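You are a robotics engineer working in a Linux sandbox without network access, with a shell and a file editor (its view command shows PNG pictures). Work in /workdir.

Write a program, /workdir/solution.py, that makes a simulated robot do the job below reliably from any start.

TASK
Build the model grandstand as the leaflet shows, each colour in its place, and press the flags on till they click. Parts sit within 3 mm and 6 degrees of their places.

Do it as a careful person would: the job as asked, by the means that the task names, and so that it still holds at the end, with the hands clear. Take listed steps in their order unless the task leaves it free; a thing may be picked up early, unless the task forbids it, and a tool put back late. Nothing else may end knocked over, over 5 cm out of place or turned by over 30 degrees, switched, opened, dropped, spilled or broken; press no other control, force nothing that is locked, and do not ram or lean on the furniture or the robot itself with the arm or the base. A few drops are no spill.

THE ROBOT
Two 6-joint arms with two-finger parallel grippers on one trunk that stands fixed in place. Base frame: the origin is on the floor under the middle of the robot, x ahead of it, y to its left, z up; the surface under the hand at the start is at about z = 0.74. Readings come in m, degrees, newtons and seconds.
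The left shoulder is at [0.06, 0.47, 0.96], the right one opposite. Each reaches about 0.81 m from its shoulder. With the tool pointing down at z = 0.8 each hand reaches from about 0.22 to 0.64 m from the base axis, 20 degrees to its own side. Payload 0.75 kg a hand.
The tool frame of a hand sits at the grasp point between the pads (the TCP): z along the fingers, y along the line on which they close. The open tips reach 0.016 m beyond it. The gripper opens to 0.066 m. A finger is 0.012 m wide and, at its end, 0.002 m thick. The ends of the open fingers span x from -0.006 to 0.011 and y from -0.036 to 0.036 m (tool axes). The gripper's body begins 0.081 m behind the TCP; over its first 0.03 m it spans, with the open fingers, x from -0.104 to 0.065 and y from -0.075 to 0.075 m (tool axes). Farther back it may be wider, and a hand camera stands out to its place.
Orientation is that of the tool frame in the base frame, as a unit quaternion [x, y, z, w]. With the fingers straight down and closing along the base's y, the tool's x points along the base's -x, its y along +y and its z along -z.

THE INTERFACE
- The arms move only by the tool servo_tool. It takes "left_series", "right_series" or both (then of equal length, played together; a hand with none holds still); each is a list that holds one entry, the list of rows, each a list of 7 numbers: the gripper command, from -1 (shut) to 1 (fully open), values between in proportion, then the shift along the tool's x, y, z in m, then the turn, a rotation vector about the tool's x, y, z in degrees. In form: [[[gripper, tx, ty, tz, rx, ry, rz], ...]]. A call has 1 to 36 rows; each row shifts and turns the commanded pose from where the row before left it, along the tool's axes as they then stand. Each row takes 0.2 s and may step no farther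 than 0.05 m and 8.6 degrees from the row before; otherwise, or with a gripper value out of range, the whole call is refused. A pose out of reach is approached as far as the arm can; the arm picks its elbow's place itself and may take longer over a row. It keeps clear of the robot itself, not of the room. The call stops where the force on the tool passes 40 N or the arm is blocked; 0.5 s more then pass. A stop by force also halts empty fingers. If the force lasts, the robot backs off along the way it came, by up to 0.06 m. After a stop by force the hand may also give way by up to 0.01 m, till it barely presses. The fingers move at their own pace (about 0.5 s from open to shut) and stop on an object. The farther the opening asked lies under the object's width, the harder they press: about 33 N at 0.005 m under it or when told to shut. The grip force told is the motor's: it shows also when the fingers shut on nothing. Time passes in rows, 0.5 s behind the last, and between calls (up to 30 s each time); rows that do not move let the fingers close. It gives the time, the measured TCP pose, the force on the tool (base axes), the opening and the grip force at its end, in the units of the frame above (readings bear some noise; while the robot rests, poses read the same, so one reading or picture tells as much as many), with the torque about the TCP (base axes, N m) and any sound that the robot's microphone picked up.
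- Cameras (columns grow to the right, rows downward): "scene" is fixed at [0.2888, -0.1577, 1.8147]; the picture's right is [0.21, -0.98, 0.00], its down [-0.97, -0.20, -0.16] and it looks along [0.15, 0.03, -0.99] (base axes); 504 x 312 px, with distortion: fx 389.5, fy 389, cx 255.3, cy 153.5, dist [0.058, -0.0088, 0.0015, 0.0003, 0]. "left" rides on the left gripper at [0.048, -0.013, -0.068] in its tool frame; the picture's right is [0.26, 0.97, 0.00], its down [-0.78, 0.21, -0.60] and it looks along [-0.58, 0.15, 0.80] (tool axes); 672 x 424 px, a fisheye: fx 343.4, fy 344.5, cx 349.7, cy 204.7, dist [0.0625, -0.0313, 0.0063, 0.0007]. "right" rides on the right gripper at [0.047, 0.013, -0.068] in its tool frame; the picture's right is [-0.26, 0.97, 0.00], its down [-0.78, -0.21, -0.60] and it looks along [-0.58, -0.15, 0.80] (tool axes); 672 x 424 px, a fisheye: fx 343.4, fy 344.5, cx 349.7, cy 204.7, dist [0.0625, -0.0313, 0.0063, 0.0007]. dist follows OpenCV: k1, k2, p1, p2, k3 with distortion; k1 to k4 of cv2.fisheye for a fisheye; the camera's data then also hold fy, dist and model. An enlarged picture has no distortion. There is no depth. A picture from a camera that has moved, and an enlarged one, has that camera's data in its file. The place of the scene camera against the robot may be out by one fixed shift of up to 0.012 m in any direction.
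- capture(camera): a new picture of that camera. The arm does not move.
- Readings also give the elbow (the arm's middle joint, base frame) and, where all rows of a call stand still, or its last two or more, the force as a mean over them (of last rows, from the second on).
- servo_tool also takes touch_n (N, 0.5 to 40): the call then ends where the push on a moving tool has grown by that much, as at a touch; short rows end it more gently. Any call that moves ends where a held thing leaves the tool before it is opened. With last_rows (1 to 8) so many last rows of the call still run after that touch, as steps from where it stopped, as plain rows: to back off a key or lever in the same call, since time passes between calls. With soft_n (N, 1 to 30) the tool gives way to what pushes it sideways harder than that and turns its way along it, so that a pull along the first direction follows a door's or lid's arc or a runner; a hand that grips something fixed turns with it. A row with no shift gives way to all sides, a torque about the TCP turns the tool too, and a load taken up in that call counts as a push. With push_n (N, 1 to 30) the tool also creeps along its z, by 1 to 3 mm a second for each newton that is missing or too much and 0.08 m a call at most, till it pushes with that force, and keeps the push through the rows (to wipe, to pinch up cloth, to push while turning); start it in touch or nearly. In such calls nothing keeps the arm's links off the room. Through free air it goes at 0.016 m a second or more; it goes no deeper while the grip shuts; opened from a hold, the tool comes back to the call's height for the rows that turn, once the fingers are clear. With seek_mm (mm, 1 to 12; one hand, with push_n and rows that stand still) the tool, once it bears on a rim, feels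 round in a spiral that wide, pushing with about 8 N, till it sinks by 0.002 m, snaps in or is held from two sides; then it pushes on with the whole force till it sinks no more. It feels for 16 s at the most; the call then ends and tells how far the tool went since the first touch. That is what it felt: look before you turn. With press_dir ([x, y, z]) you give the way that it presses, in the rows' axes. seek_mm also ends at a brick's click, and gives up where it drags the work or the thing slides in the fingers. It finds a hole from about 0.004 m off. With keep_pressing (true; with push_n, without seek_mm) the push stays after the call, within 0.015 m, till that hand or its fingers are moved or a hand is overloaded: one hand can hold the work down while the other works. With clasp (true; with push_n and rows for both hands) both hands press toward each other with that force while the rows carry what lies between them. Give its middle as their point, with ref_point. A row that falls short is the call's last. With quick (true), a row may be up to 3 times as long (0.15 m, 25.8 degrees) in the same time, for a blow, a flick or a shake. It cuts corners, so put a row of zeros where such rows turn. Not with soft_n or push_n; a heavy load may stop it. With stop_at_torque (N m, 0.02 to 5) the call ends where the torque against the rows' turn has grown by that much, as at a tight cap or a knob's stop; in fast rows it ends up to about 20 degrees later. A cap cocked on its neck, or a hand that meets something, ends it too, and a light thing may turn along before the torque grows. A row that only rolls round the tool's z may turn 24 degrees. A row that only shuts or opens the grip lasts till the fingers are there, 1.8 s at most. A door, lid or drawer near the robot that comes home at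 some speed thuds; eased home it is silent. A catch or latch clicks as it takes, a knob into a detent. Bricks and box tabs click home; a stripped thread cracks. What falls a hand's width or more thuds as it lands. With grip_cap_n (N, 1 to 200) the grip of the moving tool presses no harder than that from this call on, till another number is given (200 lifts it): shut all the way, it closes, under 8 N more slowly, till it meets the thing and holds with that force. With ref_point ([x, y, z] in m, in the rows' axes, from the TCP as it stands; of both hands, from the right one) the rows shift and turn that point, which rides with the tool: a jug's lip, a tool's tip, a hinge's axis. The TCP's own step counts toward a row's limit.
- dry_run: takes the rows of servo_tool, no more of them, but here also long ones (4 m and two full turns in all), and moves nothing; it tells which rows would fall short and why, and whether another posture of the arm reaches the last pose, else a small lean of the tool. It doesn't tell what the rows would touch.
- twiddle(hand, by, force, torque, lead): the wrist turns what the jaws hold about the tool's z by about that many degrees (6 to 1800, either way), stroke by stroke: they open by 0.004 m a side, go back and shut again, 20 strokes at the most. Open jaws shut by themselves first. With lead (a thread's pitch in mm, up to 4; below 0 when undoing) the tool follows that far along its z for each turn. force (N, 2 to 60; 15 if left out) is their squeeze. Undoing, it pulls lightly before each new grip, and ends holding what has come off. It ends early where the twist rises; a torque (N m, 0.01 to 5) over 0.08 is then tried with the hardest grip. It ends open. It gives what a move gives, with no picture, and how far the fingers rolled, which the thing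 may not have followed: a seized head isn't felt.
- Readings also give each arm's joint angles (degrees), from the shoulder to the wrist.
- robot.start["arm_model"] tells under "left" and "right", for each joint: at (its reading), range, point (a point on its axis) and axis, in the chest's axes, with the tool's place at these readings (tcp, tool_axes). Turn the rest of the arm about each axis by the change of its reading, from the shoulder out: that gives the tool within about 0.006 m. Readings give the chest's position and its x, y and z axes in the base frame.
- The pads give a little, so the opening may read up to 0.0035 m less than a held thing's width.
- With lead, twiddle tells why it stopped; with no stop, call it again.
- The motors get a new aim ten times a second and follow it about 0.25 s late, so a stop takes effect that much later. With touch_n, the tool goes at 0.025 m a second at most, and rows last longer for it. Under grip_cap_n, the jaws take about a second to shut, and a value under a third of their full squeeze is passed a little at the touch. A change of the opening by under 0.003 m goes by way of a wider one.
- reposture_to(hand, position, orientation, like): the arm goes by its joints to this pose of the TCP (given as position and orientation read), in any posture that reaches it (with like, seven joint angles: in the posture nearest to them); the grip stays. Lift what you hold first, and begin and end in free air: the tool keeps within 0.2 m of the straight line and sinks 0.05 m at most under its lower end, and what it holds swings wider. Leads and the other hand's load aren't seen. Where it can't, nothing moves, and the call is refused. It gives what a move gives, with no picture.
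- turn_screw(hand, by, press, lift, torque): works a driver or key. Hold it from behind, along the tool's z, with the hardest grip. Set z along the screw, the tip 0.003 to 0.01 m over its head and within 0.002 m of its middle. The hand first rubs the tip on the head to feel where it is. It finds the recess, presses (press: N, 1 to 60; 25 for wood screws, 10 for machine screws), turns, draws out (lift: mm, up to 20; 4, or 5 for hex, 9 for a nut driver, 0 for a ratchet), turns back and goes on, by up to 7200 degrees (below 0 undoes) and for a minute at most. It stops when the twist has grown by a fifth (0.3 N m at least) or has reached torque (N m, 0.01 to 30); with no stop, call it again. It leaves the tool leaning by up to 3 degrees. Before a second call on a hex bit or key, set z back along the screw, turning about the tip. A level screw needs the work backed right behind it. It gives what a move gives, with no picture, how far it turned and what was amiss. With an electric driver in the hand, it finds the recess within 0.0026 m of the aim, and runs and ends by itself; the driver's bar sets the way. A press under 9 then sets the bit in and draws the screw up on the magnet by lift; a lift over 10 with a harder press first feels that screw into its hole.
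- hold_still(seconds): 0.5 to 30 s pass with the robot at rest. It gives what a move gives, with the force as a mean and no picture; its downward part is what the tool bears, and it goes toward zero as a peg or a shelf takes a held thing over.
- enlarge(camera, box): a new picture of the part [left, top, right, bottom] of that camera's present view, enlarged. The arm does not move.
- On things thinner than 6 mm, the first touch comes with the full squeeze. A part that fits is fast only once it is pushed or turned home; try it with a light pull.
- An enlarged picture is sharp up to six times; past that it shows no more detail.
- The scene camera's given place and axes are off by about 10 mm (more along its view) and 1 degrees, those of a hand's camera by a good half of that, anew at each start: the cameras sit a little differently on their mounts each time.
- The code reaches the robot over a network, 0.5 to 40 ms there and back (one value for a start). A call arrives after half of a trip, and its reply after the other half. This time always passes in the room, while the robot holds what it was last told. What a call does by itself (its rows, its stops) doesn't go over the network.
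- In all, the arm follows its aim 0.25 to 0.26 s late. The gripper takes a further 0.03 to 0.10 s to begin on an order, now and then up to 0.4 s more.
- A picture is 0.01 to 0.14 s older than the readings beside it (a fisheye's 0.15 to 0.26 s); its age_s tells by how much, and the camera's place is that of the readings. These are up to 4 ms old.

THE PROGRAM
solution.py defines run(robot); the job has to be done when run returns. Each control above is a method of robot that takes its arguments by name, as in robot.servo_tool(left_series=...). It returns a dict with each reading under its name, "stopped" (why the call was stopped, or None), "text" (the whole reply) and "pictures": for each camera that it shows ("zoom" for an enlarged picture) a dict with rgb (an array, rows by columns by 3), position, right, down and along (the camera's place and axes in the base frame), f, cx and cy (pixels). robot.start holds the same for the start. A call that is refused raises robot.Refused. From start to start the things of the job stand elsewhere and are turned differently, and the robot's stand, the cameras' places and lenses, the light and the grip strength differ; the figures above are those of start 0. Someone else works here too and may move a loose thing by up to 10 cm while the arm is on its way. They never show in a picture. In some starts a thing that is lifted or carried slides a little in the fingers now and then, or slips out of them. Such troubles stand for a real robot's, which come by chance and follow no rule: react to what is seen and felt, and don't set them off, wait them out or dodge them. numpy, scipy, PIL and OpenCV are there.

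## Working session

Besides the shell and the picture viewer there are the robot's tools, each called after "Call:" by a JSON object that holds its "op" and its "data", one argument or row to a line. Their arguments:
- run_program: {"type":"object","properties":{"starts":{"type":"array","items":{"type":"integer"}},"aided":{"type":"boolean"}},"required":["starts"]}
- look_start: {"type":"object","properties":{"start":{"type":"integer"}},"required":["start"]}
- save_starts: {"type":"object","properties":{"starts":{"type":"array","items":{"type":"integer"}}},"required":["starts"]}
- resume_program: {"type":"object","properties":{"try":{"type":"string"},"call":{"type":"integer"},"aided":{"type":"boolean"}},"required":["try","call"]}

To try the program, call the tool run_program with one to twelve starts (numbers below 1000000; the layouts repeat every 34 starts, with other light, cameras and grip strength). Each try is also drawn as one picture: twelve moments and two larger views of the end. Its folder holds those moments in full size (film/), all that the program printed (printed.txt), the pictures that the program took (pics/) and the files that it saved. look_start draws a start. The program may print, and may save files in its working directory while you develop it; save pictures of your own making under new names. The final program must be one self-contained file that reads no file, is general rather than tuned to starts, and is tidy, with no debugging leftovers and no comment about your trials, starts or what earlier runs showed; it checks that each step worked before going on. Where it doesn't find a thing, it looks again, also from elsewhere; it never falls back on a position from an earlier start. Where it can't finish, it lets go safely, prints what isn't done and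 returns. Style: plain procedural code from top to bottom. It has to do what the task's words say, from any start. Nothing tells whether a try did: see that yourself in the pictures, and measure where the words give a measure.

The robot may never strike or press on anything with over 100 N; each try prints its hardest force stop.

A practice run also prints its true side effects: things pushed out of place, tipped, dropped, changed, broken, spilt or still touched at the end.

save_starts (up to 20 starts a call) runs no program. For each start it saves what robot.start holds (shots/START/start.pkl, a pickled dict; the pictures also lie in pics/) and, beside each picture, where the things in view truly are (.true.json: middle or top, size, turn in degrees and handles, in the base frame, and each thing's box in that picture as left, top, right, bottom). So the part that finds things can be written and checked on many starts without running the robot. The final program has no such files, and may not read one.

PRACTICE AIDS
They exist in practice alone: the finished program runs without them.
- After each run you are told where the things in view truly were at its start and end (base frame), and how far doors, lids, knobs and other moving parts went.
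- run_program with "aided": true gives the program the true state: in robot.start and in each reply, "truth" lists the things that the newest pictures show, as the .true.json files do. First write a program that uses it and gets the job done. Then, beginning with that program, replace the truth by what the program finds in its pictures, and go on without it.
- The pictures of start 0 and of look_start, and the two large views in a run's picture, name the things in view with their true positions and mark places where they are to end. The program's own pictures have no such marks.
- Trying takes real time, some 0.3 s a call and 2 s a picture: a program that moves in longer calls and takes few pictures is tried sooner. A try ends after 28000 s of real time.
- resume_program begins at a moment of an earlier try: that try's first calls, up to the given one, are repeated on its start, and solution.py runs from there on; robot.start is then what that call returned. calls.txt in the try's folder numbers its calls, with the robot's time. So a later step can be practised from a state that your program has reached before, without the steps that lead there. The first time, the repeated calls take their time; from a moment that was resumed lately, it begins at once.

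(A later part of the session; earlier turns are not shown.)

```bash
cd /workdir; wc -l src/*.py; cat mk.sh; cat src/j_job.py
```

```text
   274 src/a_geom.py
   180 src/b_fit.py
   108 src/c_arm.py
   179 src/d_parts.py
   325 src/e_world.py
   131 src/f_room.py
   109 src/g_move.py
   282 src/h_find.py
   206 src/h_hunt.py
   254 src/i_plan.py
   433 src/j_job.py
  2481 total
#!/bin/sh
# mk.sh            -> final file;  mk.sh dev [experiment] -> with logging
cd /workdir
if [ "$1" = dev ]; then cat src/*.py dev/z_log.py $2 > solution.py; else cat src/*.py > solution.py; fi
python -c "import ast;ast.parse(open('/workdir/solution.py').read())" && wc -l solution.py


# ---------------------------------------------------------------- taking and leaving parts

def about_pad(part, shift_mm, turn_deg):
    """The covariance of a held part's twist, from standard deviations at the pads, in the tool's axes."""
    return spread_about(inv(part["local"]) @ pose(PAD), shift_mm, turn_deg)


def middle_of(part):
    return moved(place(part), part["shape"]["middle"])


def shows_paint(world, pic, part):
    """Whether the part's paint shows where the part is believed to be, as far as that place can be seen."""
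    _, camera, blockers = view_of(world, pic, part)
    own = [s for s, paint in zip(part["shape"]["bulk"], part["shape"]["paints"]) if paint == "own"]
    points = moved(place(part), np.concatenate([s["middle"] + k * (s["corners"] - s["middle"]) for s in own for k in (0.3, 0.6)]))
    uv = to_pixels(pic, moved(inv(camera), points))
    uv = uv[in_picture(pic, uv, 2) & ~shaded(blockers, camera[:3, 3], points, 1 * MM)]
    return len(uv) < 5 or (paint_maps(tints(sample(smooth(pic), uv[None])), pic["camera"], [part["paint"]]) > 0).mean() > 0.25


def inspect(world, arms, part, doubt, point=None, half=None):
    """Measures the kit, the part's support and the part in new pictures by the arms' cameras.
    Gives whether the part is there, or None where too little of its place shows."""
    pics = [take_picture(world, arm, point, half) for arm in arms]
    built = [part["support"]] if part["support"].get("built") else []
    for pic in pics:
        observe_kit(world, pic, *built)
    score = observe(world, part, pics, doubt)
    if score is not None:
        least = 0.5 if part["shape"]["stands"] and not part["shape"]["frail"] else 0.42
        return bool(score > 0.62 or score > least and any(shows_paint(world, pic, part) for pic in pics))


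def check_load(world, arms, part, point, half):
    """Measures how the part sits in the fingers, even if it has slid far."""
    for doubt in (about_pad(part, 4, 8), about_pad(part, (7, 1, 7), (6, 25, 6))):
        if part["clicked"] or inspect(world, arms, part, doubt, point, half) is not False:
            return
    need(False, f"the {part['name']} has shifted in the fingers")


def stand_off(world, arm, T):
    """The nearest pose above or behind a tool pose that leaves room for the errors of a long move."""
    steps = np.array(list(itertools.product((0, 0.015, 0.03), (0, 0.01, 0.02, 0.035, 0.05))))
    Ts = np.array([raised(T @ pose((0, 0, -back)), height) for back, height in steps])
    room = clearance(arm_clouds(arm, Ts, arm["width"], arm["held"]), surroundings(world, arm, arm["held"]))
    return Ts[np.argmax(room.clip(None, 0.014) - steps @ (0.1, 0.05) - (joints_for(arm, Ts)[1] < 0))]


def opening(world, T, grasp, width):
    """How wide the fingers may open round a grasp at the tool pose T: the wider the better, if nothing is near."""
    Ts = np.array([T @ pose((0, 0, -share * grasp["back"])) for share in (0, 0.3, 0.6, 1)])
    near = [s for s in obstacles(world) + [s for arm in world["arms"] if arm["held"] for s in gripper_solids(place(arm["hand"]), arm["width"])]
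            if norm(s["middle"] - T[:3, 3]) < s["radius"] + 0.12]
    widths = np.minimum(width + 2 * np.array([GAP, 6 * MM, 8 * MM, 10 * MM]), OPEN)
    room = np.array([clearance(hand_clouds(np.tile(Ts, (4, 1, 1)), widths.repeat(4)), [s]).reshape(4, 4).min(1) for s in near])
    return widths[(room > np.minimum(room[:, :1] - 0.3 * MM, 7 * MM)).all(0)].max()


def let_go(world, arm, T=None):
    """Takes the load off the arm, keeping the pads where the tool pose T puts them, opens the fingers a little
    and draws them back."""
    part, grasp = arm["held"], arm["grasp"]
    drive(world, arm, place(arm["hand"])[None], False)
    if T is not None:
        settle(world, arm, T, 0.6, 5)
    arm["held"] = None
    if arm["grip"] == -1:
        set_fingers(world, arm, opening(world, place(arm["hand"]), grasp, max(grasp["width"], arm["width"])))
    if part and part["parent"] is arm["hand"]:
        attach(world, part, world["kit"])
    arm["grasp"] = None
    slide(world, arm, place(arm["hand"]) @ pose((0, 0, -grasp["back"])), 0.006)


def draw_out(world, arm, height):
    """Lifts the held part straight up, out of whatever it may stand in."""
    slide(world, arm, raised(place(arm["hand"]), height + 4 * MM), 0.006, False)


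def take(world, arm, part, grasp):
    """Grips a part that lies, stands or is held out by the other hand, and brings it clear."""
    other, shape, G = other_arm(world, arm), part["shape"], grasp["G"]
    wide = opening(world, place(part) @ G, grasp, grasp["width"])
    behind, doubt = G @ pose((0, 0, -grasp["back"])), spread_about(pose(shape["middle"]), 3, 4)
    part["tried"], part["lay"] = G, part["lay"] if other["held"] else inv(place(world["kit"])) @ place(part)

    def expect(condition, trouble):
        if not condition and not other["held"]:
            lose(world, part)
        need(condition, trouble)

    if not other["held"]:
        go_home(world, other)
    if wide > arm["width"] and clearance(hand_clouds(place(arm["hand"])[None], wide), obstacles(world))[0] < 4 * MM:
        go_home(world, arm)
    set_fingers(world, arm, wide)
    travel(world, arm, stand_off(world, arm, place(part) @ behind))
    there = inspect(world, [arm], part, doubt)
    if shape["frail"]:
        there = inspect(world, [arm], part, doubt, middle_of(part), 0.04)
    expect(there is not False, f"the {part['name']} is no longer where it was")
    if "flag" in part["name"]:
        need(not find_cloth(world, take_picture(world, arm, middle_of(part), 0.045), part), f"the {part['name']} stands turned")
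    arm["grasp"] = grasp
    slide(world, arm, place(part) @ behind)
    settle(world, arm, place(part) @ behind, 1.5, 4)
    slide(world, arm, place(part) @ G @ pose((0, 0, -1 * MM)), 0.006)
    inspect(world, [arm], part, None, moved(place(arm["hand"]), PAD), 0.045)
    settle(world, arm, place(part) @ G, 0.7, 1.2)
    off = twist_of(inv(G @ pose(PAD)) @ inv(place(part)) @ place(arm["hand"]) @ pose(PAD))
    need(norm(off[:3]) < 3 * MM, f"the fingers don't get to the {part['name']}")
    set_fingers(world, arm, 0.0)
    expect(0.6 * grasp["narrow"] - 1 * MM < arm["width"] < grasp["width"] + 4 * MM, f"the fingers missed the {part['name']}")
    if arm["width"] + 1.5 * MM < (grasp["width"] + grasp["narrow"]) / 2:
        G = grasp["square"]
    arm["held"] = part
    part["local"] = inv(G @ pose(PAD) @ from_twist(off * (1, 0, 1, 0.5, 1, 0)) @ pose(-PAD))
    assume(world, part, arm["hand"], part["local"], about_pad(part, (1, 0.4, 1), (1.5, 2.5, 1)))
    if other["held"]:
        let_go(world, other)
        go_home(world, other)
    else:
        draw_out(world, arm, lift_of(part))
    check_load(world, [arm], part, middle_of(part), 0.02 + 1.1 * shape["radius"])


def carry(world, arm, T):
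    """Takes the held part to a pose, or a little off it where room is scarce."""
    go_home(world, other_arm(world, arm))
    travel(world, arm, stand_off(world, arm, T @ inv(arm["held"]["local"])))
    loosen(world, arm["held"], about_pad(arm["held"], 0.3, 0.5))


def set_down(world, arm, spot):
    """Rests the held part on a clear spot."""
    part = arm["held"]
    local = inv(place(world["kit"])) @ spot
    carry(world, arm, raised(spot, 20 * MM))
    for height, step in ((5 * MM, 0.005), (-2 * MM, 0.002)):
        inspect(world, [arm], part, about_pad(part, 4, 8))
        slide(world, arm, raised(place(world["kit"]) @ local, height) @ inv(part["local"]), step, height > 0)
    let_go(world, arm)
    assume(world, part, world["kit"], local, spread_about(poses(local[:3, :3].T, part["shape"]["middle"]), (2, 2, 0.5), (1, 1, 2)))


def put_aside(world, arm):
    """Lets the held part go just above the mat, in whatever way brings it lowest."""
    part, kit, solids = arm["held"], place(world["kit"]), obstacles(world, arm["held"])
    R = np.concatenate([about(2, np.arange(0, 360, 45.0)) @ about(1, 180.0 - tilt) @ about(2, roll)
                        for tilt in (0, 30, 55) for roll in (0.0, 90.0, 180.0, 270.0)])
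    Ts = (poses(R, moved(kit, MAT_SPOTS[::3])[:, None]) @ pose(-moved(part["local"], part["shape"]["middle"]))).reshape(-1, 4, 4)
    Ts = Ts[joints_for(arm, raised(Ts, 0.03))[1] > 8]
    lowest = np.min([cloud[..., 2].min(1) - pad for cloud, pad in arm_clouds(arm, Ts, arm["width"], part)], 0)
    heights = kit[2, 3] + (MAT + 3) * MM - lowest
    Ts = raised(Ts, heights)
    room = clearance(arm_clouds(arm, Ts, OPEN, part), standing(world, solids))
    T = Ts[np.argmin(heights - room + (joints_for(arm, Ts)[1] < 3) + 0.01 * Ts[:, 2, 2])]
    carry(world, arm, raised(T, 20 * MM) @ part["local"])
    slide(world, arm, T, 0.004, False)
    let_go(world, arm)
    lose(world, part)


# ---------------------------------------------------------------- putting parts in

def off_goal(part, goal):
    """By how much each of the part's feet lies off its place, and by how many degrees it is turned."""
    feet, T = part["shape"]["feet"], inv(place(part["support"])) @ place(part)
    return moved(T, feet) - moved(goal, feet), norm(turn_of(inv(goal) @ T))


def sits_right(part, goal):
    """Whether a part is down in its place."""
    off, turn = off_goal(part, goal)
    return np.abs(off[:, 2]).max() < 1.9 * MM and np.linalg.norm(off, axis=1).max() < 2.6 * MM and turn < 5


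def confirm(world, arms, part, goal):
    """Whether a part sits in its place, as the arms' cameras see it or else from other sides."""
    shape, sights = part["shape"], []
    for _ in range(3):
        if sights or not arms:
            assume(world, part, part["support"], goal, SNUG)
            points = moved(place(part), shape["skin"][thinned(np.arange(len(shape["skin"])), 30)[0]])
            arms = [arm for arm in world["arms"] if go_and_see(world, arm, points, 0.14 + shape["radius"], (35, 20, 55), [], sights)]
        loosen(world, part, spread(1, 1.5))
        there = inspect(world, arms, part, spread(3, 6), middle_of(part), 0.03 + 0.8 * shape["radius"])
        if there and sits_right(part, goal):
            return True
        sights += [unit(middle_of(part) - place(arm["camera"])[:3, 3]) for arm in arms]
    attach(world, part, world["kit"])
    if not there or np.linalg.norm(off_goal(part, goal)[0], axis=1).max() > 2.6 * MM:
        lose(world, part)
    return False


def put_in(world, arm, spot):
    """Lines the held part up over a place, with the other camera looking on from the side, and puts it in.
    While it doesn't enter, it is known to stand on the rim. A loose fit that sticks well inside is left to drop.
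    A part that shows far aside is drawn out before it is moved across."""
    part, helper = arm["held"], other_arm(world, arm)
    shape, sink, support = part["shape"], part["shape"]["sink"], part["support"]
    goal = inv(place(support)) @ spot

    def over(height, aside=(0, 0)):
        return place(support) @ pose((*aside, height)) @ goal

    def lower(*stops, step=0.0015, free=False):
        Ts = [place(arm["hand"])] + [within_reach(arm, over(*stop) @ inv(part["local"]), over(*stop)[:3, 3]) for stop in stops]
        drive(world, arm, np.concatenate([line(A, B, step) for A, B in zip(Ts, Ts[1:])]), free)
        if not free:
            loosen(world, arm["hand"], spread(0.7, 0.2))
            loosen(world, part, about_pad(part, 0.5, 1))
            loosen(world, world["plate"], CREEP)

    def measure():
        check_load(world, watchers, part, moved(over(sink), (0, 0, 0.008)), 0.03 + 0.8 * shape["radius"])
        return off_goal(part, goal)

    def astray():
        return norm(off_goal(part, goal)[0][:, :2].mean(0)) > 5 * MM

    def enters():
        lower((sink + 11 * MM, (-2 * MM, 0)), step=0.005, free=True)
        lower((sink + 7 * MM, (-2 * MM, 0)), (sink + 3.5 * MM,), free=True)
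        off, turn = measure()
        if np.abs(off[:, :2]).max() > 1.2 * MM or turn > 2.5:
            lower((sink + 2.5 * MM,), free=True)
        aside = np.zeros(2)
        for depth in np.array([4.5, 5.5, 6, 6.5]) * MM:
            lower((sink + 0.5 * MM, aside), (sink - depth, aside))
            off, turn = measure()
            if astray():
                break
            if off[:, 2].max() < sink - 2.6 * MM and turn < 6:
                return True
            aside = np.clip(aside - 0.6 * off[:, :2].mean(0), -2 * MM, 2 * MM)
            to_rim = sink - 0.2 * MM - off[:, 2]
            foot = np.abs(to_rim).argmin()
            if to_rim.min() * to_rim.max() > 0 and -3.5 * MM < to_rim[foot] < depth - 3.2 * MM:
                learn_height(world, part, shape["feet"][foot], to_rim[foot])
        return False

    def goes_home():
        height = off_goal(part, goal)[0][:, 2].max()
        for press in np.array([2, 4, 7, 10, 13] if part["clicks"] else [2, 4, 6]) * MM:
            lower((-press,), step=0.002)
            before, height = height, measure()[0][:, 2].max()
            if astray():
                return False
            if part["clicked"] if part["clicks"] else height < 0.8 * MM or before - 0.5 * MM < height < sink / 2:
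                return True
        return height < sink / 2

    carry(world, arm, over(lift_of(part)))
    points = np.concatenate([moved(over(height), shape["feet"]) for height in (sink + 1 * MM, sink + 12 * MM)])
    lowered = [s for height in (0, sink) for s in arm_solids(world, arm, over(height) @ inv(part["local"]))]
    across = [unit(points.mean(0) - moved(over(sink) @ inv(part["local"]), arm["camera"]["local"][:3, 3]))]
    across += [spot[:3, 1]] * shape["panel"]
    watchers = [arm] + [helper] * go_and_see(world, helper, points, 0.14 + 0.8 * shape["radius"], (30, 20, 42, 55), lowered, across)
    check_load(world, watchers, part, middle_of(part), 0.02 + 1.1 * shape["radius"])
    for last in (False, True):
        if enters() and goes_home() or part["clicked"]:
            break
        draw_out(world, arm, sink)
        need(not last, f"the {part['name']} doesn't go in")
        measure()
    upright = over(off_goal(part, goal)[0][:, 2].mean()) @ inv(part["local"])
    let_go(world, arm, upright if shape["hold"][0, 2] > 0.05 else None)
    need(confirm(world, watchers, part, goal) or part["clicked"], f"the {part['name']} doesn't sit right")
    part.update(known=True, built=miss(goal, part["goal"], np.zeros((1, 3))) < 1 * MM)
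    assume(world, part, support, part["goal"] if part["built"] else goal, SNUG)


def review(world):
    """Looks over what shows of the model from the front; a part that no longer sits in its place is to be built again."""
    roofed = world["parts"][-1]["support"]["built"]
    built = [part for part in world["parts"] if part["built"] and not part["clicked"] and not (roofed and part["name"] == "wall")]
    points = moved(place(world["plate"]), np.array(list(itertools.product((-50, -20, 20), (-100, -40, 40, 100), (25, 70)))) * MM)
    arms = [arm for arm in world["arms"] if go_and_see(world, arm, points, 0.26, (25, 15, 35) if roofed else (50, 35, 65))]
    pics = [take_picture(world, arm, points.mean(0), 0.14) for arm in arms]
    for pic in pics:
        observe_kit(world, pic)
    scores = [observe(world, part, pics, spread(3, 6)) for part in built]
    for part, score in zip(built, scores):
        if score is not None and (score < 0.45 or not sits_right(part, part["goal"])):
            part["built"] = confirm(world, [], part, part["goal"])


# ---------------------------------------------------------------- the job

def swap(part, twin):
    """Lets two equal parts change roles."""
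    for key in ("local", "parent", "slot", "known", "hints", "lay", "tried", "failed"):
        part[key], twin[key] = twin[key], part[key]


def first_plan(world, part):
    """The plan for a part. Unless it is in a hand or on the plate, an equal one takes its turn if that is much easier."""
    if not part["known"]:
        find_again(world, part)
    step = plan(world, part, 7)
    if part["parent"] is world["kit"] and ground(world, moved(part["local"], part["shape"]["middle"])) < -5 * MM:
        for twin in world["parts"]:
            equal = twin is not part and twin["shape"] is part["shape"] and twin["paint"] == part["paint"]
            if equal and twin["known"] and not twin["built"] and step["cost"] > 9:
                swap(part, twin)
                other = plan(world, part, 7)
                if other["cost"] < step["cost"] - 2:
                    step = other
                else:
                    swap(part, twin)
    return step


def in_the_way(world, part):
    """A loose part that keeps the hands from another and can be laid aside, with the plan for that."""
    def without(parts, *gone):
        return [each for each in parts if all(each is not one for one in gone)]

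    def helps(gone):
        return np.isfinite(plan(dict(world, parts=without(world["parts"], *gone)), part, 7)["cost"])

    near = sorted((each for each in without(world["parts"], part) if each["known"] and not each["built"]),
                  key=lambda each: np.linalg.norm(moved(place(each), each["shape"]["skin"]) - middle_of(part), axis=1).min())[:5]
    if helps(gone := near):
        for each in near[::-1]:
            gone = without(gone, each) if helps(without(gone, each)) else gone
        steps = [plan(world, each, 0, ["rest"]) for each in gone]
        if steps and np.isfinite([step["cost"] for step in steps]).all():
            return gone[0], steps[0]
    lose(world, part)
    part["steps"] += 3
    need(False, f"no hand can bring the {part['name']} to its place")


def next_step(world, part):
    """Does what comes next to get the part into its place."""
    for arm in world["arms"]:
        if arm["held"] and (arm["held"] is not part or sum(G is arm["grasp"]["G"] for G in part["failed"]) > 1):
            put_aside(world, arm)
    step, kinds = first_plan(world, part), KINDS
    if np.isinf(step["cost"]) and part["parent"] is world["kit"]:
        (part, step), kinds = in_the_way(world, part), ["rest"]
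    need(np.isfinite(step["cost"]), f"no hand can move the {part['name']} on")
    arm = step["arm"]
    if not arm["held"]:
        take(world, arm, part, step["grasp"])
        anew = plan(world, part, 12 if step["kind"] == "build" else 0, kinds)
        if np.isfinite(anew["cost"]):
            step = anew
        need(step is anew or miss(part["local"], inv(step["grasp"]["G"]), part["shape"]["corners"]) < 4 * MM,
             f"the {part['name']} sits badly in the fingers")
    if step["kind"] == "hand":
        carry(world, arm, step["spot"])
        take(world, step["taker"], part, step["regrasp"])
    elif step["kind"] == "rest":
        set_down(world, arm, step["spot"])
    else:
        put_in(world, arm, step["spot"])


def recover(world):
    """After a mishap: notes what the hands have lost, lets go of what hasn't come out of the place where it lay,
    draws the empty hands back and lifts the others."""
    for arm in world["arms"]:
        part, arm["held"] = arm["held"], None
        if part and arm["width"] > 1 * MM:
            send(world, arm, [], 2)
        if part and part["parent"] is arm["hand"]:
            if arm["width"] > 1 * MM:
                arm["held"] = part
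            else:
                lose(world, part)
    for arm in world["arms"]:
        part = arm["held"]
        stuck = part and miss(place(world["kit"]) @ part["lay"], place(part), part["shape"]["corners"]) < part["shape"]["sink"] + 3 * MM
        if arm["grasp"] and (stuck or not part):
            let_go(world, arm)
    for arm in world["arms"]:
        if arm["held"]:
            draw_out(world, arm, arm["held"]["shape"]["sink"])


def attempt(world, action, *arguments):
    """Does an action and, if it goes wrong, says so and gets the hands free. Gives whether it went well."""
    for round_number in range(3):
        try:
            if round_number:
                recover(world)
            else:
                action(world, *arguments)
            return round_number == 0
        except Exception as trouble:
            print(trouble)
    return False


def next_part(world):
    """The first part, in the leaflet's order, that can be built now. One that has failed often waits for the rest."""
    ready = [part for part in world["parts"] if not part["built"] and part["steps"] < 16 and all(each["built"] for each in part["after"])]
    return min(ready, key=lambda part: part["steps"] // 8, default=None)


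def build(world):
    """Builds part after part. A grasp that ended badly is noted, so that another is tried. The model is looked
    over before the roof goes on, and at the end."""
    roof = world["parts"][-1]["support"]
    while part := next_part(world):
        part["steps"] += 1
        if not attempt(world, next_step, part):
            part["failed"].append(part["tried"])
        if part["built"] and any(next_part(world) is each for each in (roof, None)):
            attempt(world, review)


def run(robot):
    world = make_world(robot)
    if attempt(world, get_bearings) or attempt(world, get_bearings):
        attempt(world, survey, world["parts"])
        build(world)
    for arm in world["arms"]:
        if arm["held"]:
            attempt(world, put_aside, arm)
    for arm in world["arms"]:
        attempt(world, go_home, arm)
    for part in world["parts"]:
        if not part["built"] or part["clicks"] and not part["clicked"]:
            print(f"not done: the {part['name']} " + ("didn't click" if part["built"] else "is not in its place"))
```

```bash
cd /workdir; cat src/i_plan.py
```

```text
# ---------------------------------------------------------------- choosing grasps

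KINDS = ("build", "rest", "park", "hand")
MAT_SPOTS = np.array([(x, y, MAT) for x in (-160, -120, -30, 60) for y in range(-380, 400, 54)]) * MM
ROOF_SPOTS = np.array([(-42, y, 4) for y in (-80, -25, 25, 80)]) * MM


def places_along(a, b):
    """Places for a finger's pad between two edges."""
    insets = np.array([3, 4.5] if b - a < 0.02 else [4.5, 8]) * MM
    insets = insets[insets < (b - a) / 2 - 0.7 * MM]
    return np.r_[a + insets, b - insets, np.linspace(a, b, 2 * int((b - a) / 0.035) + 3)[1:-1]]


def with_room(shape, grasps):
    """Those grasps in which the open hand keeps off the part, each with how far it backs off to be clear of it."""
    for back in (0, 0.012, 0.03):
        clouds = hand_clouds(grasps["G"] @ pose((0, 0, -back)), grasps["width"] + 2 * GAP)
        grasps = some(grasps, clearance(clouds, shape["bulk"]) > 2.2 * MM)
    skin = swept(inv(grasps["G"]), shape["skin"])
    between = np.where(np.abs(skin[..., 0] - PAD[0]) < 0.02, 0.016 - skin[..., 2], 0).max(1)
    return dict(grasps, back=np.maximum(between + 0.012, 0.03))


def grasps_of(shape):
    """All useful ways to pinch a part squarely: the tool's pose in the part's frame, the width between the fingers
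    and a cost."""
    if "grasps" in shape:
        return shape["grasps"]
    pad = np.array([(-4.7, 0, 3.3), (4.7, 0, 3.3), (-3, 0, -2), (3, 0, -2), (0, 0, 1)]) * MM
    found = []
    for *spans, axis, turn, penalty in shape["pinches"]:
        low, high = np.array(spans).T * MM
        lines = [places_along(a, b) for a, b in zip(low, high)]
        lines[axis] = [(low[axis] + high[axis]) / 2]
        facing = np.roll(np.eye(3), axis - 1, axis=0)
        R = np.concatenate([facing @ about(1, np.arange(0, 360, 15.0)) @ about(2, flip) for flip in (0.0, 180.0)])
        Gs = poses(R, np.array(list(itertools.product(*lines)))[:, None]).reshape(-1, 4, 4)
        inside = np.delete(np.minimum(swept(Gs, pad) - low, high - swept(Gs, pad)), axis, -1).min(-1)
        Gs = pose(turn=(0, 0, turn)) @ Gs
        cost = penalty + np.mean(np.clip(1 - inside / (2 * MM), 0, 2.5) ** 2, 1)
        cost += np.sum(((Gs[:, :3, 3] - shape["hold"][0]) / shape["hold"][1]) ** 2, 1)
        keep = cost < cost.min() + 3.5
        found.append((Gs[keep] @ pose(-PAD), np.full(keep.sum(), high[axis] - low[axis]), cost[keep]))
    Gs, width, cost = map(np.concatenate, zip(*found))
    shape["grasps"] = with_room(shape, dict(G=Gs, width=width, cost=cost, square=Gs, narrow=width))
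    return shape["grasps"]


def slanted_grasps(shape):
    """Pinches that meet the part's faces at a slant. Each keeps the square one, and its width, that it may end as."""
    square, found = grasps_of(shape), []
    square = some(square, square["cost"] < square["cost"].min() + 1.5)
    for slant, axis, back in itertools.product((-24, -12, 12, 24), np.eye(3)[::2], (0, 2.5 * MM)):
        Gs = square["G"] @ pose(PAD, slant * axis) @ pose(-PAD - back * UP)
        x, y, z = np.moveaxis(swept(inv(Gs), shape["skin"]) - PAD, -1, 0)
        touched = (np.abs(x) < 7 * MM) & (np.abs(z + 5 * MM) < 9 * MM)
        low, high = np.where(touched, y, 0).min(1), np.where(touched, y, 0).max(1)
        Gs[:, :3, 3] += Gs[:, :3, 1] * (low + high)[:, None] / 2
        cost = square["cost"] + 2 + abs(slant) / 6 + 0.5 * back / MM
        found.append(some(dict(square, G=Gs, width=np.maximum(high - low, square["width"]), cost=cost), high - low > 0.9 * square["width"]))
    return with_room(shape, {key: np.concatenate([each[key] for each in found]) for key in square})


def some(grasps, ids):
    return {key: value[ids] for key, value in grasps.items()}


def reach_costs(arm, Ts, back, lift):
    """What it costs the arm to come to each tool pose from behind and to leave it upward; infinite out of reach."""
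    body = np.concatenate([piece["corners"] for piece, side, _ in gripper() if not side])
    cost = np.full(Ts.shape[:-2], np.inf)
    above = (Ts[..., 2, :3] @ body.T).min(-1) + Ts[..., 2, 3] > TABLE_TOP + 5 * MM
    Ts, back = Ts[above], np.broadcast_to(back, above.shape)[above]
    q, room = joints_for(arm, Ts)
    room = np.min([room] + [joints_for(arm, T)[1] for T in (Ts @ poses(np.eye(3), -back[:, None] * UP), raised(Ts, lift))], 0)
    stretch = 2 * np.exp((14 + arm["bend"] - q[:, 2]).clip(None, 0) / 14)
    cost[above] = np.where(room > 0, 1.2 * np.exp(-room.clip(0) / 6) + stretch + 0.6 * (1 + Ts[:, 2, 2]), np.inf)
    return cost


def room_on_way(arm, Ts, grasps, lift, solids):
    """How near the hand comes to the solids on that way."""
    wide = grasps["width"] + 2 * GAP
    room = clearance(arm_clouds(arm, Ts, wide), solids)
    for share, height in ((0.3, 0), (0.6, 0), (1, 0), (0, lift / 2), (0, lift)):
        fits = room > -1 * MM
        if fits.any():
            on_way = raised(Ts @ poses(np.eye(3), -share * grasps["back"][:, None] * UP), height)[fits]
            room[fits] = np.minimum(room[fits], clearance(arm_clouds(arm, on_way, (wide if share else grasps["width"])[fits]), solids) - 2 * MM * share)
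    return room


def room_costs(arm, Ts, grasps, lift, solids):
    """What it costs that the hand comes near other things, above all near those that a touch would tip over."""
    room = room_on_way(arm, Ts, grasps, lift, solids)
    cost = np.where(room > -1 * MM, 2.5 * np.exp(-room / (1.5 * MM)) + np.exp(-room / (8 * MM)), np.inf)
    fits, frail = np.isfinite(cost), [s for s in solids if s["frail"]]
    if frail and fits.any():
        cost[fits] += 10 * np.exp(-room_on_way(arm, Ts[fits], some(grasps, fits), lift, frail) / (4 * MM))
    return cost


def costs_at(arm, T, grasps, lift, solids, most=500):
    """For each grasp, what it costs the arm to take the part from the pose T, or to leave it there."""
    Ts = T @ grasps["G"]
    cost = reach_costs(arm, Ts, grasps["back"], lift)
    order = np.argsort(cost + grasps["cost"])[:np.isfinite(cost).sum()]
    out = np.full(len(Ts), np.inf)
    for first in range(0, len(order), 300):
        if np.isfinite(out).sum() < most:
            ids = order[first:first + 300]
            out[ids] = cost[ids] + room_costs(arm, Ts[ids], some(grasps, ids), lift, solids)
    return out


def alike(Gs, G, turn):
    """Which of the grasps pinch the part near where G does, and are turned less than about so many degrees from it."""
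    apart = np.linalg.norm(Gs[:, :3, 3] + Gs[:, :3, :3] @ PAD - moved(G, PAD), axis=1)
    return (np.abs(Gs[:, :3, :3] - G[:3, :3]).max((1, 2)) < np.radians(turn)) & (apart < 0.02)


def varied(grasps, cost, count):
    """The cheapest grasps, passing over those much like a cheaper one."""
    cost, ids = cost.copy(), []
    while len(ids) < count and np.isfinite(cost).any():
        ids.append(cost.argmin())
        cost[alike(grasps["G"], grasps["G"][ids[-1]], 6)] = np.inf
    return np.array(ids, int)


def goals_of(part):
    return [part["goal"] @ pose(turn=(0, 0, turn)) for turn in part["shape"]["turns"]]


def lift_of(part):
    return part["shape"]["sink"] + 18 * MM


def free_spots(world, part, solids):
    """Poses in which the part can rest on clear places of the mat. A flag can also stand on the finished roof,
    where a hand that lies nearly level has room."""
    shape, yaws = part["shape"], about(2, np.arange(0, 360, 30.0))
    rests = [rest for rest in shape["rests"] if shape["stands"] or rest[2, 2] < 0.9]
    Ts = place(world["kit"]) @ (poses(yaws, MAT_SPOTS[:, None]).reshape(-1, 1, 4, 4) @ rests).reshape(-1, 4, 4)
    Ts = Ts[clearance([(swept(Ts, shape["skin"]), 0.0)], standing(world, solids)) > 0.018]
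    if part["clicks"] and part["support"]["built"]:
        Ts = np.concatenate([Ts, place(part["support"]) @ poses(yaws, ROOF_SPOTS[:, None]).reshape(-1, 4, 4)])
    return Ts


def vacant_places(world, part):
    """The places on the base plate that wait for parts of the same shape."""
    return np.array([place(other["support"]) @ goal for other in world["parts"] for goal in goals_of(other)
                     if other["shape"] is part["shape"] and other is not part and not other["built"]]).reshape(-1, 4, 4)


def air_spots(part):
    """Poses in free air between the two arms."""
    turns = Rotation.create_group("I").as_matrix()
    turns = np.concatenate([about(2, np.arange(0, 360, 30.0)), turns])
    middles = np.array([(x, y, z) for x in (0.32, 0.4) for y in (-0.08, 0.0, 0.08) for z in (0.87, 0.93)])
    return (poses(turns, middles[:, None]) @ pose(-part["shape"]["middle"])).reshape(-1, 4, 4)


def hands_apart(first, second):
    """The room between two hands on one part, for each pair of their grasps."""
    room = np.zeros((len(first["G"]), len(second["G"])))
    for k, (G, width, back) in enumerate(zip(first["G"], first["width"], first["back"])):
        solids = gripper_solids(G, width + GAP) + gripper_solids(G @ pose((0, 0, -back / 2)), width + 2 * GAP)
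        room[k] = np.min([clearance(hand_clouds(second["G"] @ poses(np.eye(3), -share * second["back"][:, None] * UP),
                                                second["width"] + 2 * GAP), solids) for share in (0, 0.5, 1)], 0)
    return room


def best_relay(part, giver, first, taker, second, spots, kind, solids):
    """The cheapest way to pass the part from one of the first grasps to one of the second, at one of the spots.
    A part that can't tip over may be let go a little above the mat."""
    in_air, drop = kind == "hand", 3 * MM * (kind == "rest" and not part["shape"]["frail"])
    first, second = (some(grasps, varied(grasps, grasps["cost"], 60 if in_air else 120)) for grasps in (first, second))
    if not (len(first["G"]) and len(second["G"]) and len(spots)):
        return dict(kind=kind, cost=np.inf)
    pair = first["cost"][:, None] + second["cost"]
    if in_air:
        room = hands_apart(first, second)
        pair = pair + 1.5 + np.where(room > 2 * MM, 3 * np.exp(-room / (6 * MM)), np.inf)
    lift = 0.0 if in_air else lift_of(part)
    give, take = (reach_costs(arm, spots[:, None] @ grasps["G"], grasps["back"], lift) for arm, grasps in ((giver, first), (taker, second)))
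    extra = 1.5 + (1 - spots[:, 2, 2]) * (0.3 if in_air else 1)
    best = dict(cost=np.inf)
    bounds = np.array([(pair + a[:, None] + b).min() for a, b in zip(give, take)]) + extra
    for k in np.argsort(bounds)[:60]:
        if bounds[k] + 0.8 >= best["cost"]:
            break
        if in_air and clearance([(swept(spots[k:k + 1], part["shape"]["skin"]), 0.0)], solids)[0] < 0.025:
            continue
        for arm, grasps, cost, spot in ((giver, first, give[k], raised(spots[k], drop)), (taker, second, take[k], spots[k])):
            ids = np.flatnonzero(np.isfinite(cost))
            cost[ids] += room_costs(arm, spot @ grasps["G"][ids], some(grasps, ids), lift, solids)
        total = pair + give[k][:, None] + take[k] + extra[k]
        i, j = np.unravel_index(total.argmin(), total.shape)
        if total[i, j] < best["cost"]:
            best = dict(cost=total[i, j], arm=giver, grasp=some(first, i), spot=spots[k], taker=taker, regrasp=some(second, j))
    return dict(best, kind=kind)


def relays(world, part, takes, costs_on, solids):
    """Plans that change the grip: the part is rested, parked in a vacant place or handed over, and then taken
    with a grasp that has the given costs from there on."""
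    places = dict(rest=free_spots(world, part, solids), park=vacant_places(world, part), hand=air_spots(part))
    return [best_relay(part, arm, own, taker, dict(grasps_of(part["shape"]), cost=cost), spots, kind, solids)
            for taker, cost in zip(world["arms"], costs_on) for arm, own in takes for kind, spots in places.items()
            if kind != "hand" or arm is not taker]


def ways_to_take(world, part, grasps, solids):
    """For each arm that can take the part, or for the one that holds it, the grasps with their costs."""
    for arm in world["arms"]:
        if arm["held"] is part:
            return [(arm, some(dict(arm["grasp"], G=inv(part["local"]), cost=np.float64(0)), None))]
    costs = [grasps["cost"] + costs_at(arm, place(part), grasps, lift_of(part), solids, 1500) for arm in world["arms"]]
    return [(arm, some(dict(grasps, cost=cost), np.isfinite(cost))) for arm, cost in zip(world["arms"], costs) if np.isfinite(cost).any()]


def plan(world, part, good_enough, kinds=KINDS):
    """How to get a part on toward its place: the arm and the grasp that take it, the spot to bring it to, and the
    cost, which is infinite if there is no way. Unless it can go straight there at a cost that is good enough,
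    changes of grip are weighed too, after them slanted grasps, and last any move that leaves it easier to take."""
    def wary(grasps):
        return dict(grasps, cost=grasps["cost"] + 2 * sum(alike(grasps["G"], G, 22) for G in part["failed"]))

    def best():
        return min([each for each in plans if each["kind"] in kinds], key=lambda each: each["cost"], default=dict(cost=np.inf))

    grasps, solids, lift = wary(grasps_of(part["shape"])), obstacles(world, part), lift_of(part)
    goals = [place(part["support"]) @ goal for goal in goals_of(part)]
    takes, plans = ways_to_take(world, part, grasps, solids), []
    for (arm, own), goal in itertools.product(takes, goals):
        cost = own["cost"] + costs_at(arm, goal, own, lift, solids, 200)
        plans.append(dict(cost=cost.min(), arm=arm, grasp=some(own, cost.argmin()), spot=goal, kind="build"))
    socketed = not part["shape"]["stands"] and part["parent"] is world["kit"] and place(part)[2, 2] > 0.9
    if best()["cost"] > good_enough:
        placing = grasps["cost"] + [np.min([costs_at(arm, goal, grasps, lift, solids, 400) for goal in goals], 0) for arm in world["arms"]]
        plans += relays(world, part, takes, placing, solids)
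        if best()["cost"] > 18 and part["parent"] is world["kit"] and not socketed:
            slanted = ways_to_take(world, part, wary(slanted_grasps(part["shape"])), solids)
            plans += relays(world, part, slanted, placing, solids)
            takes += slanted
    if best()["cost"] > (20 if part["shape"]["stands"] else 30) and not socketed:
        handy = np.where((grasps["G"][:, 2, 2] < -0.6) | (not part["shape"]["stands"]), 12 + grasps["cost"], np.inf)
        plans += relays(world, part, takes, [handy] * 2, solids)
    return best()
```

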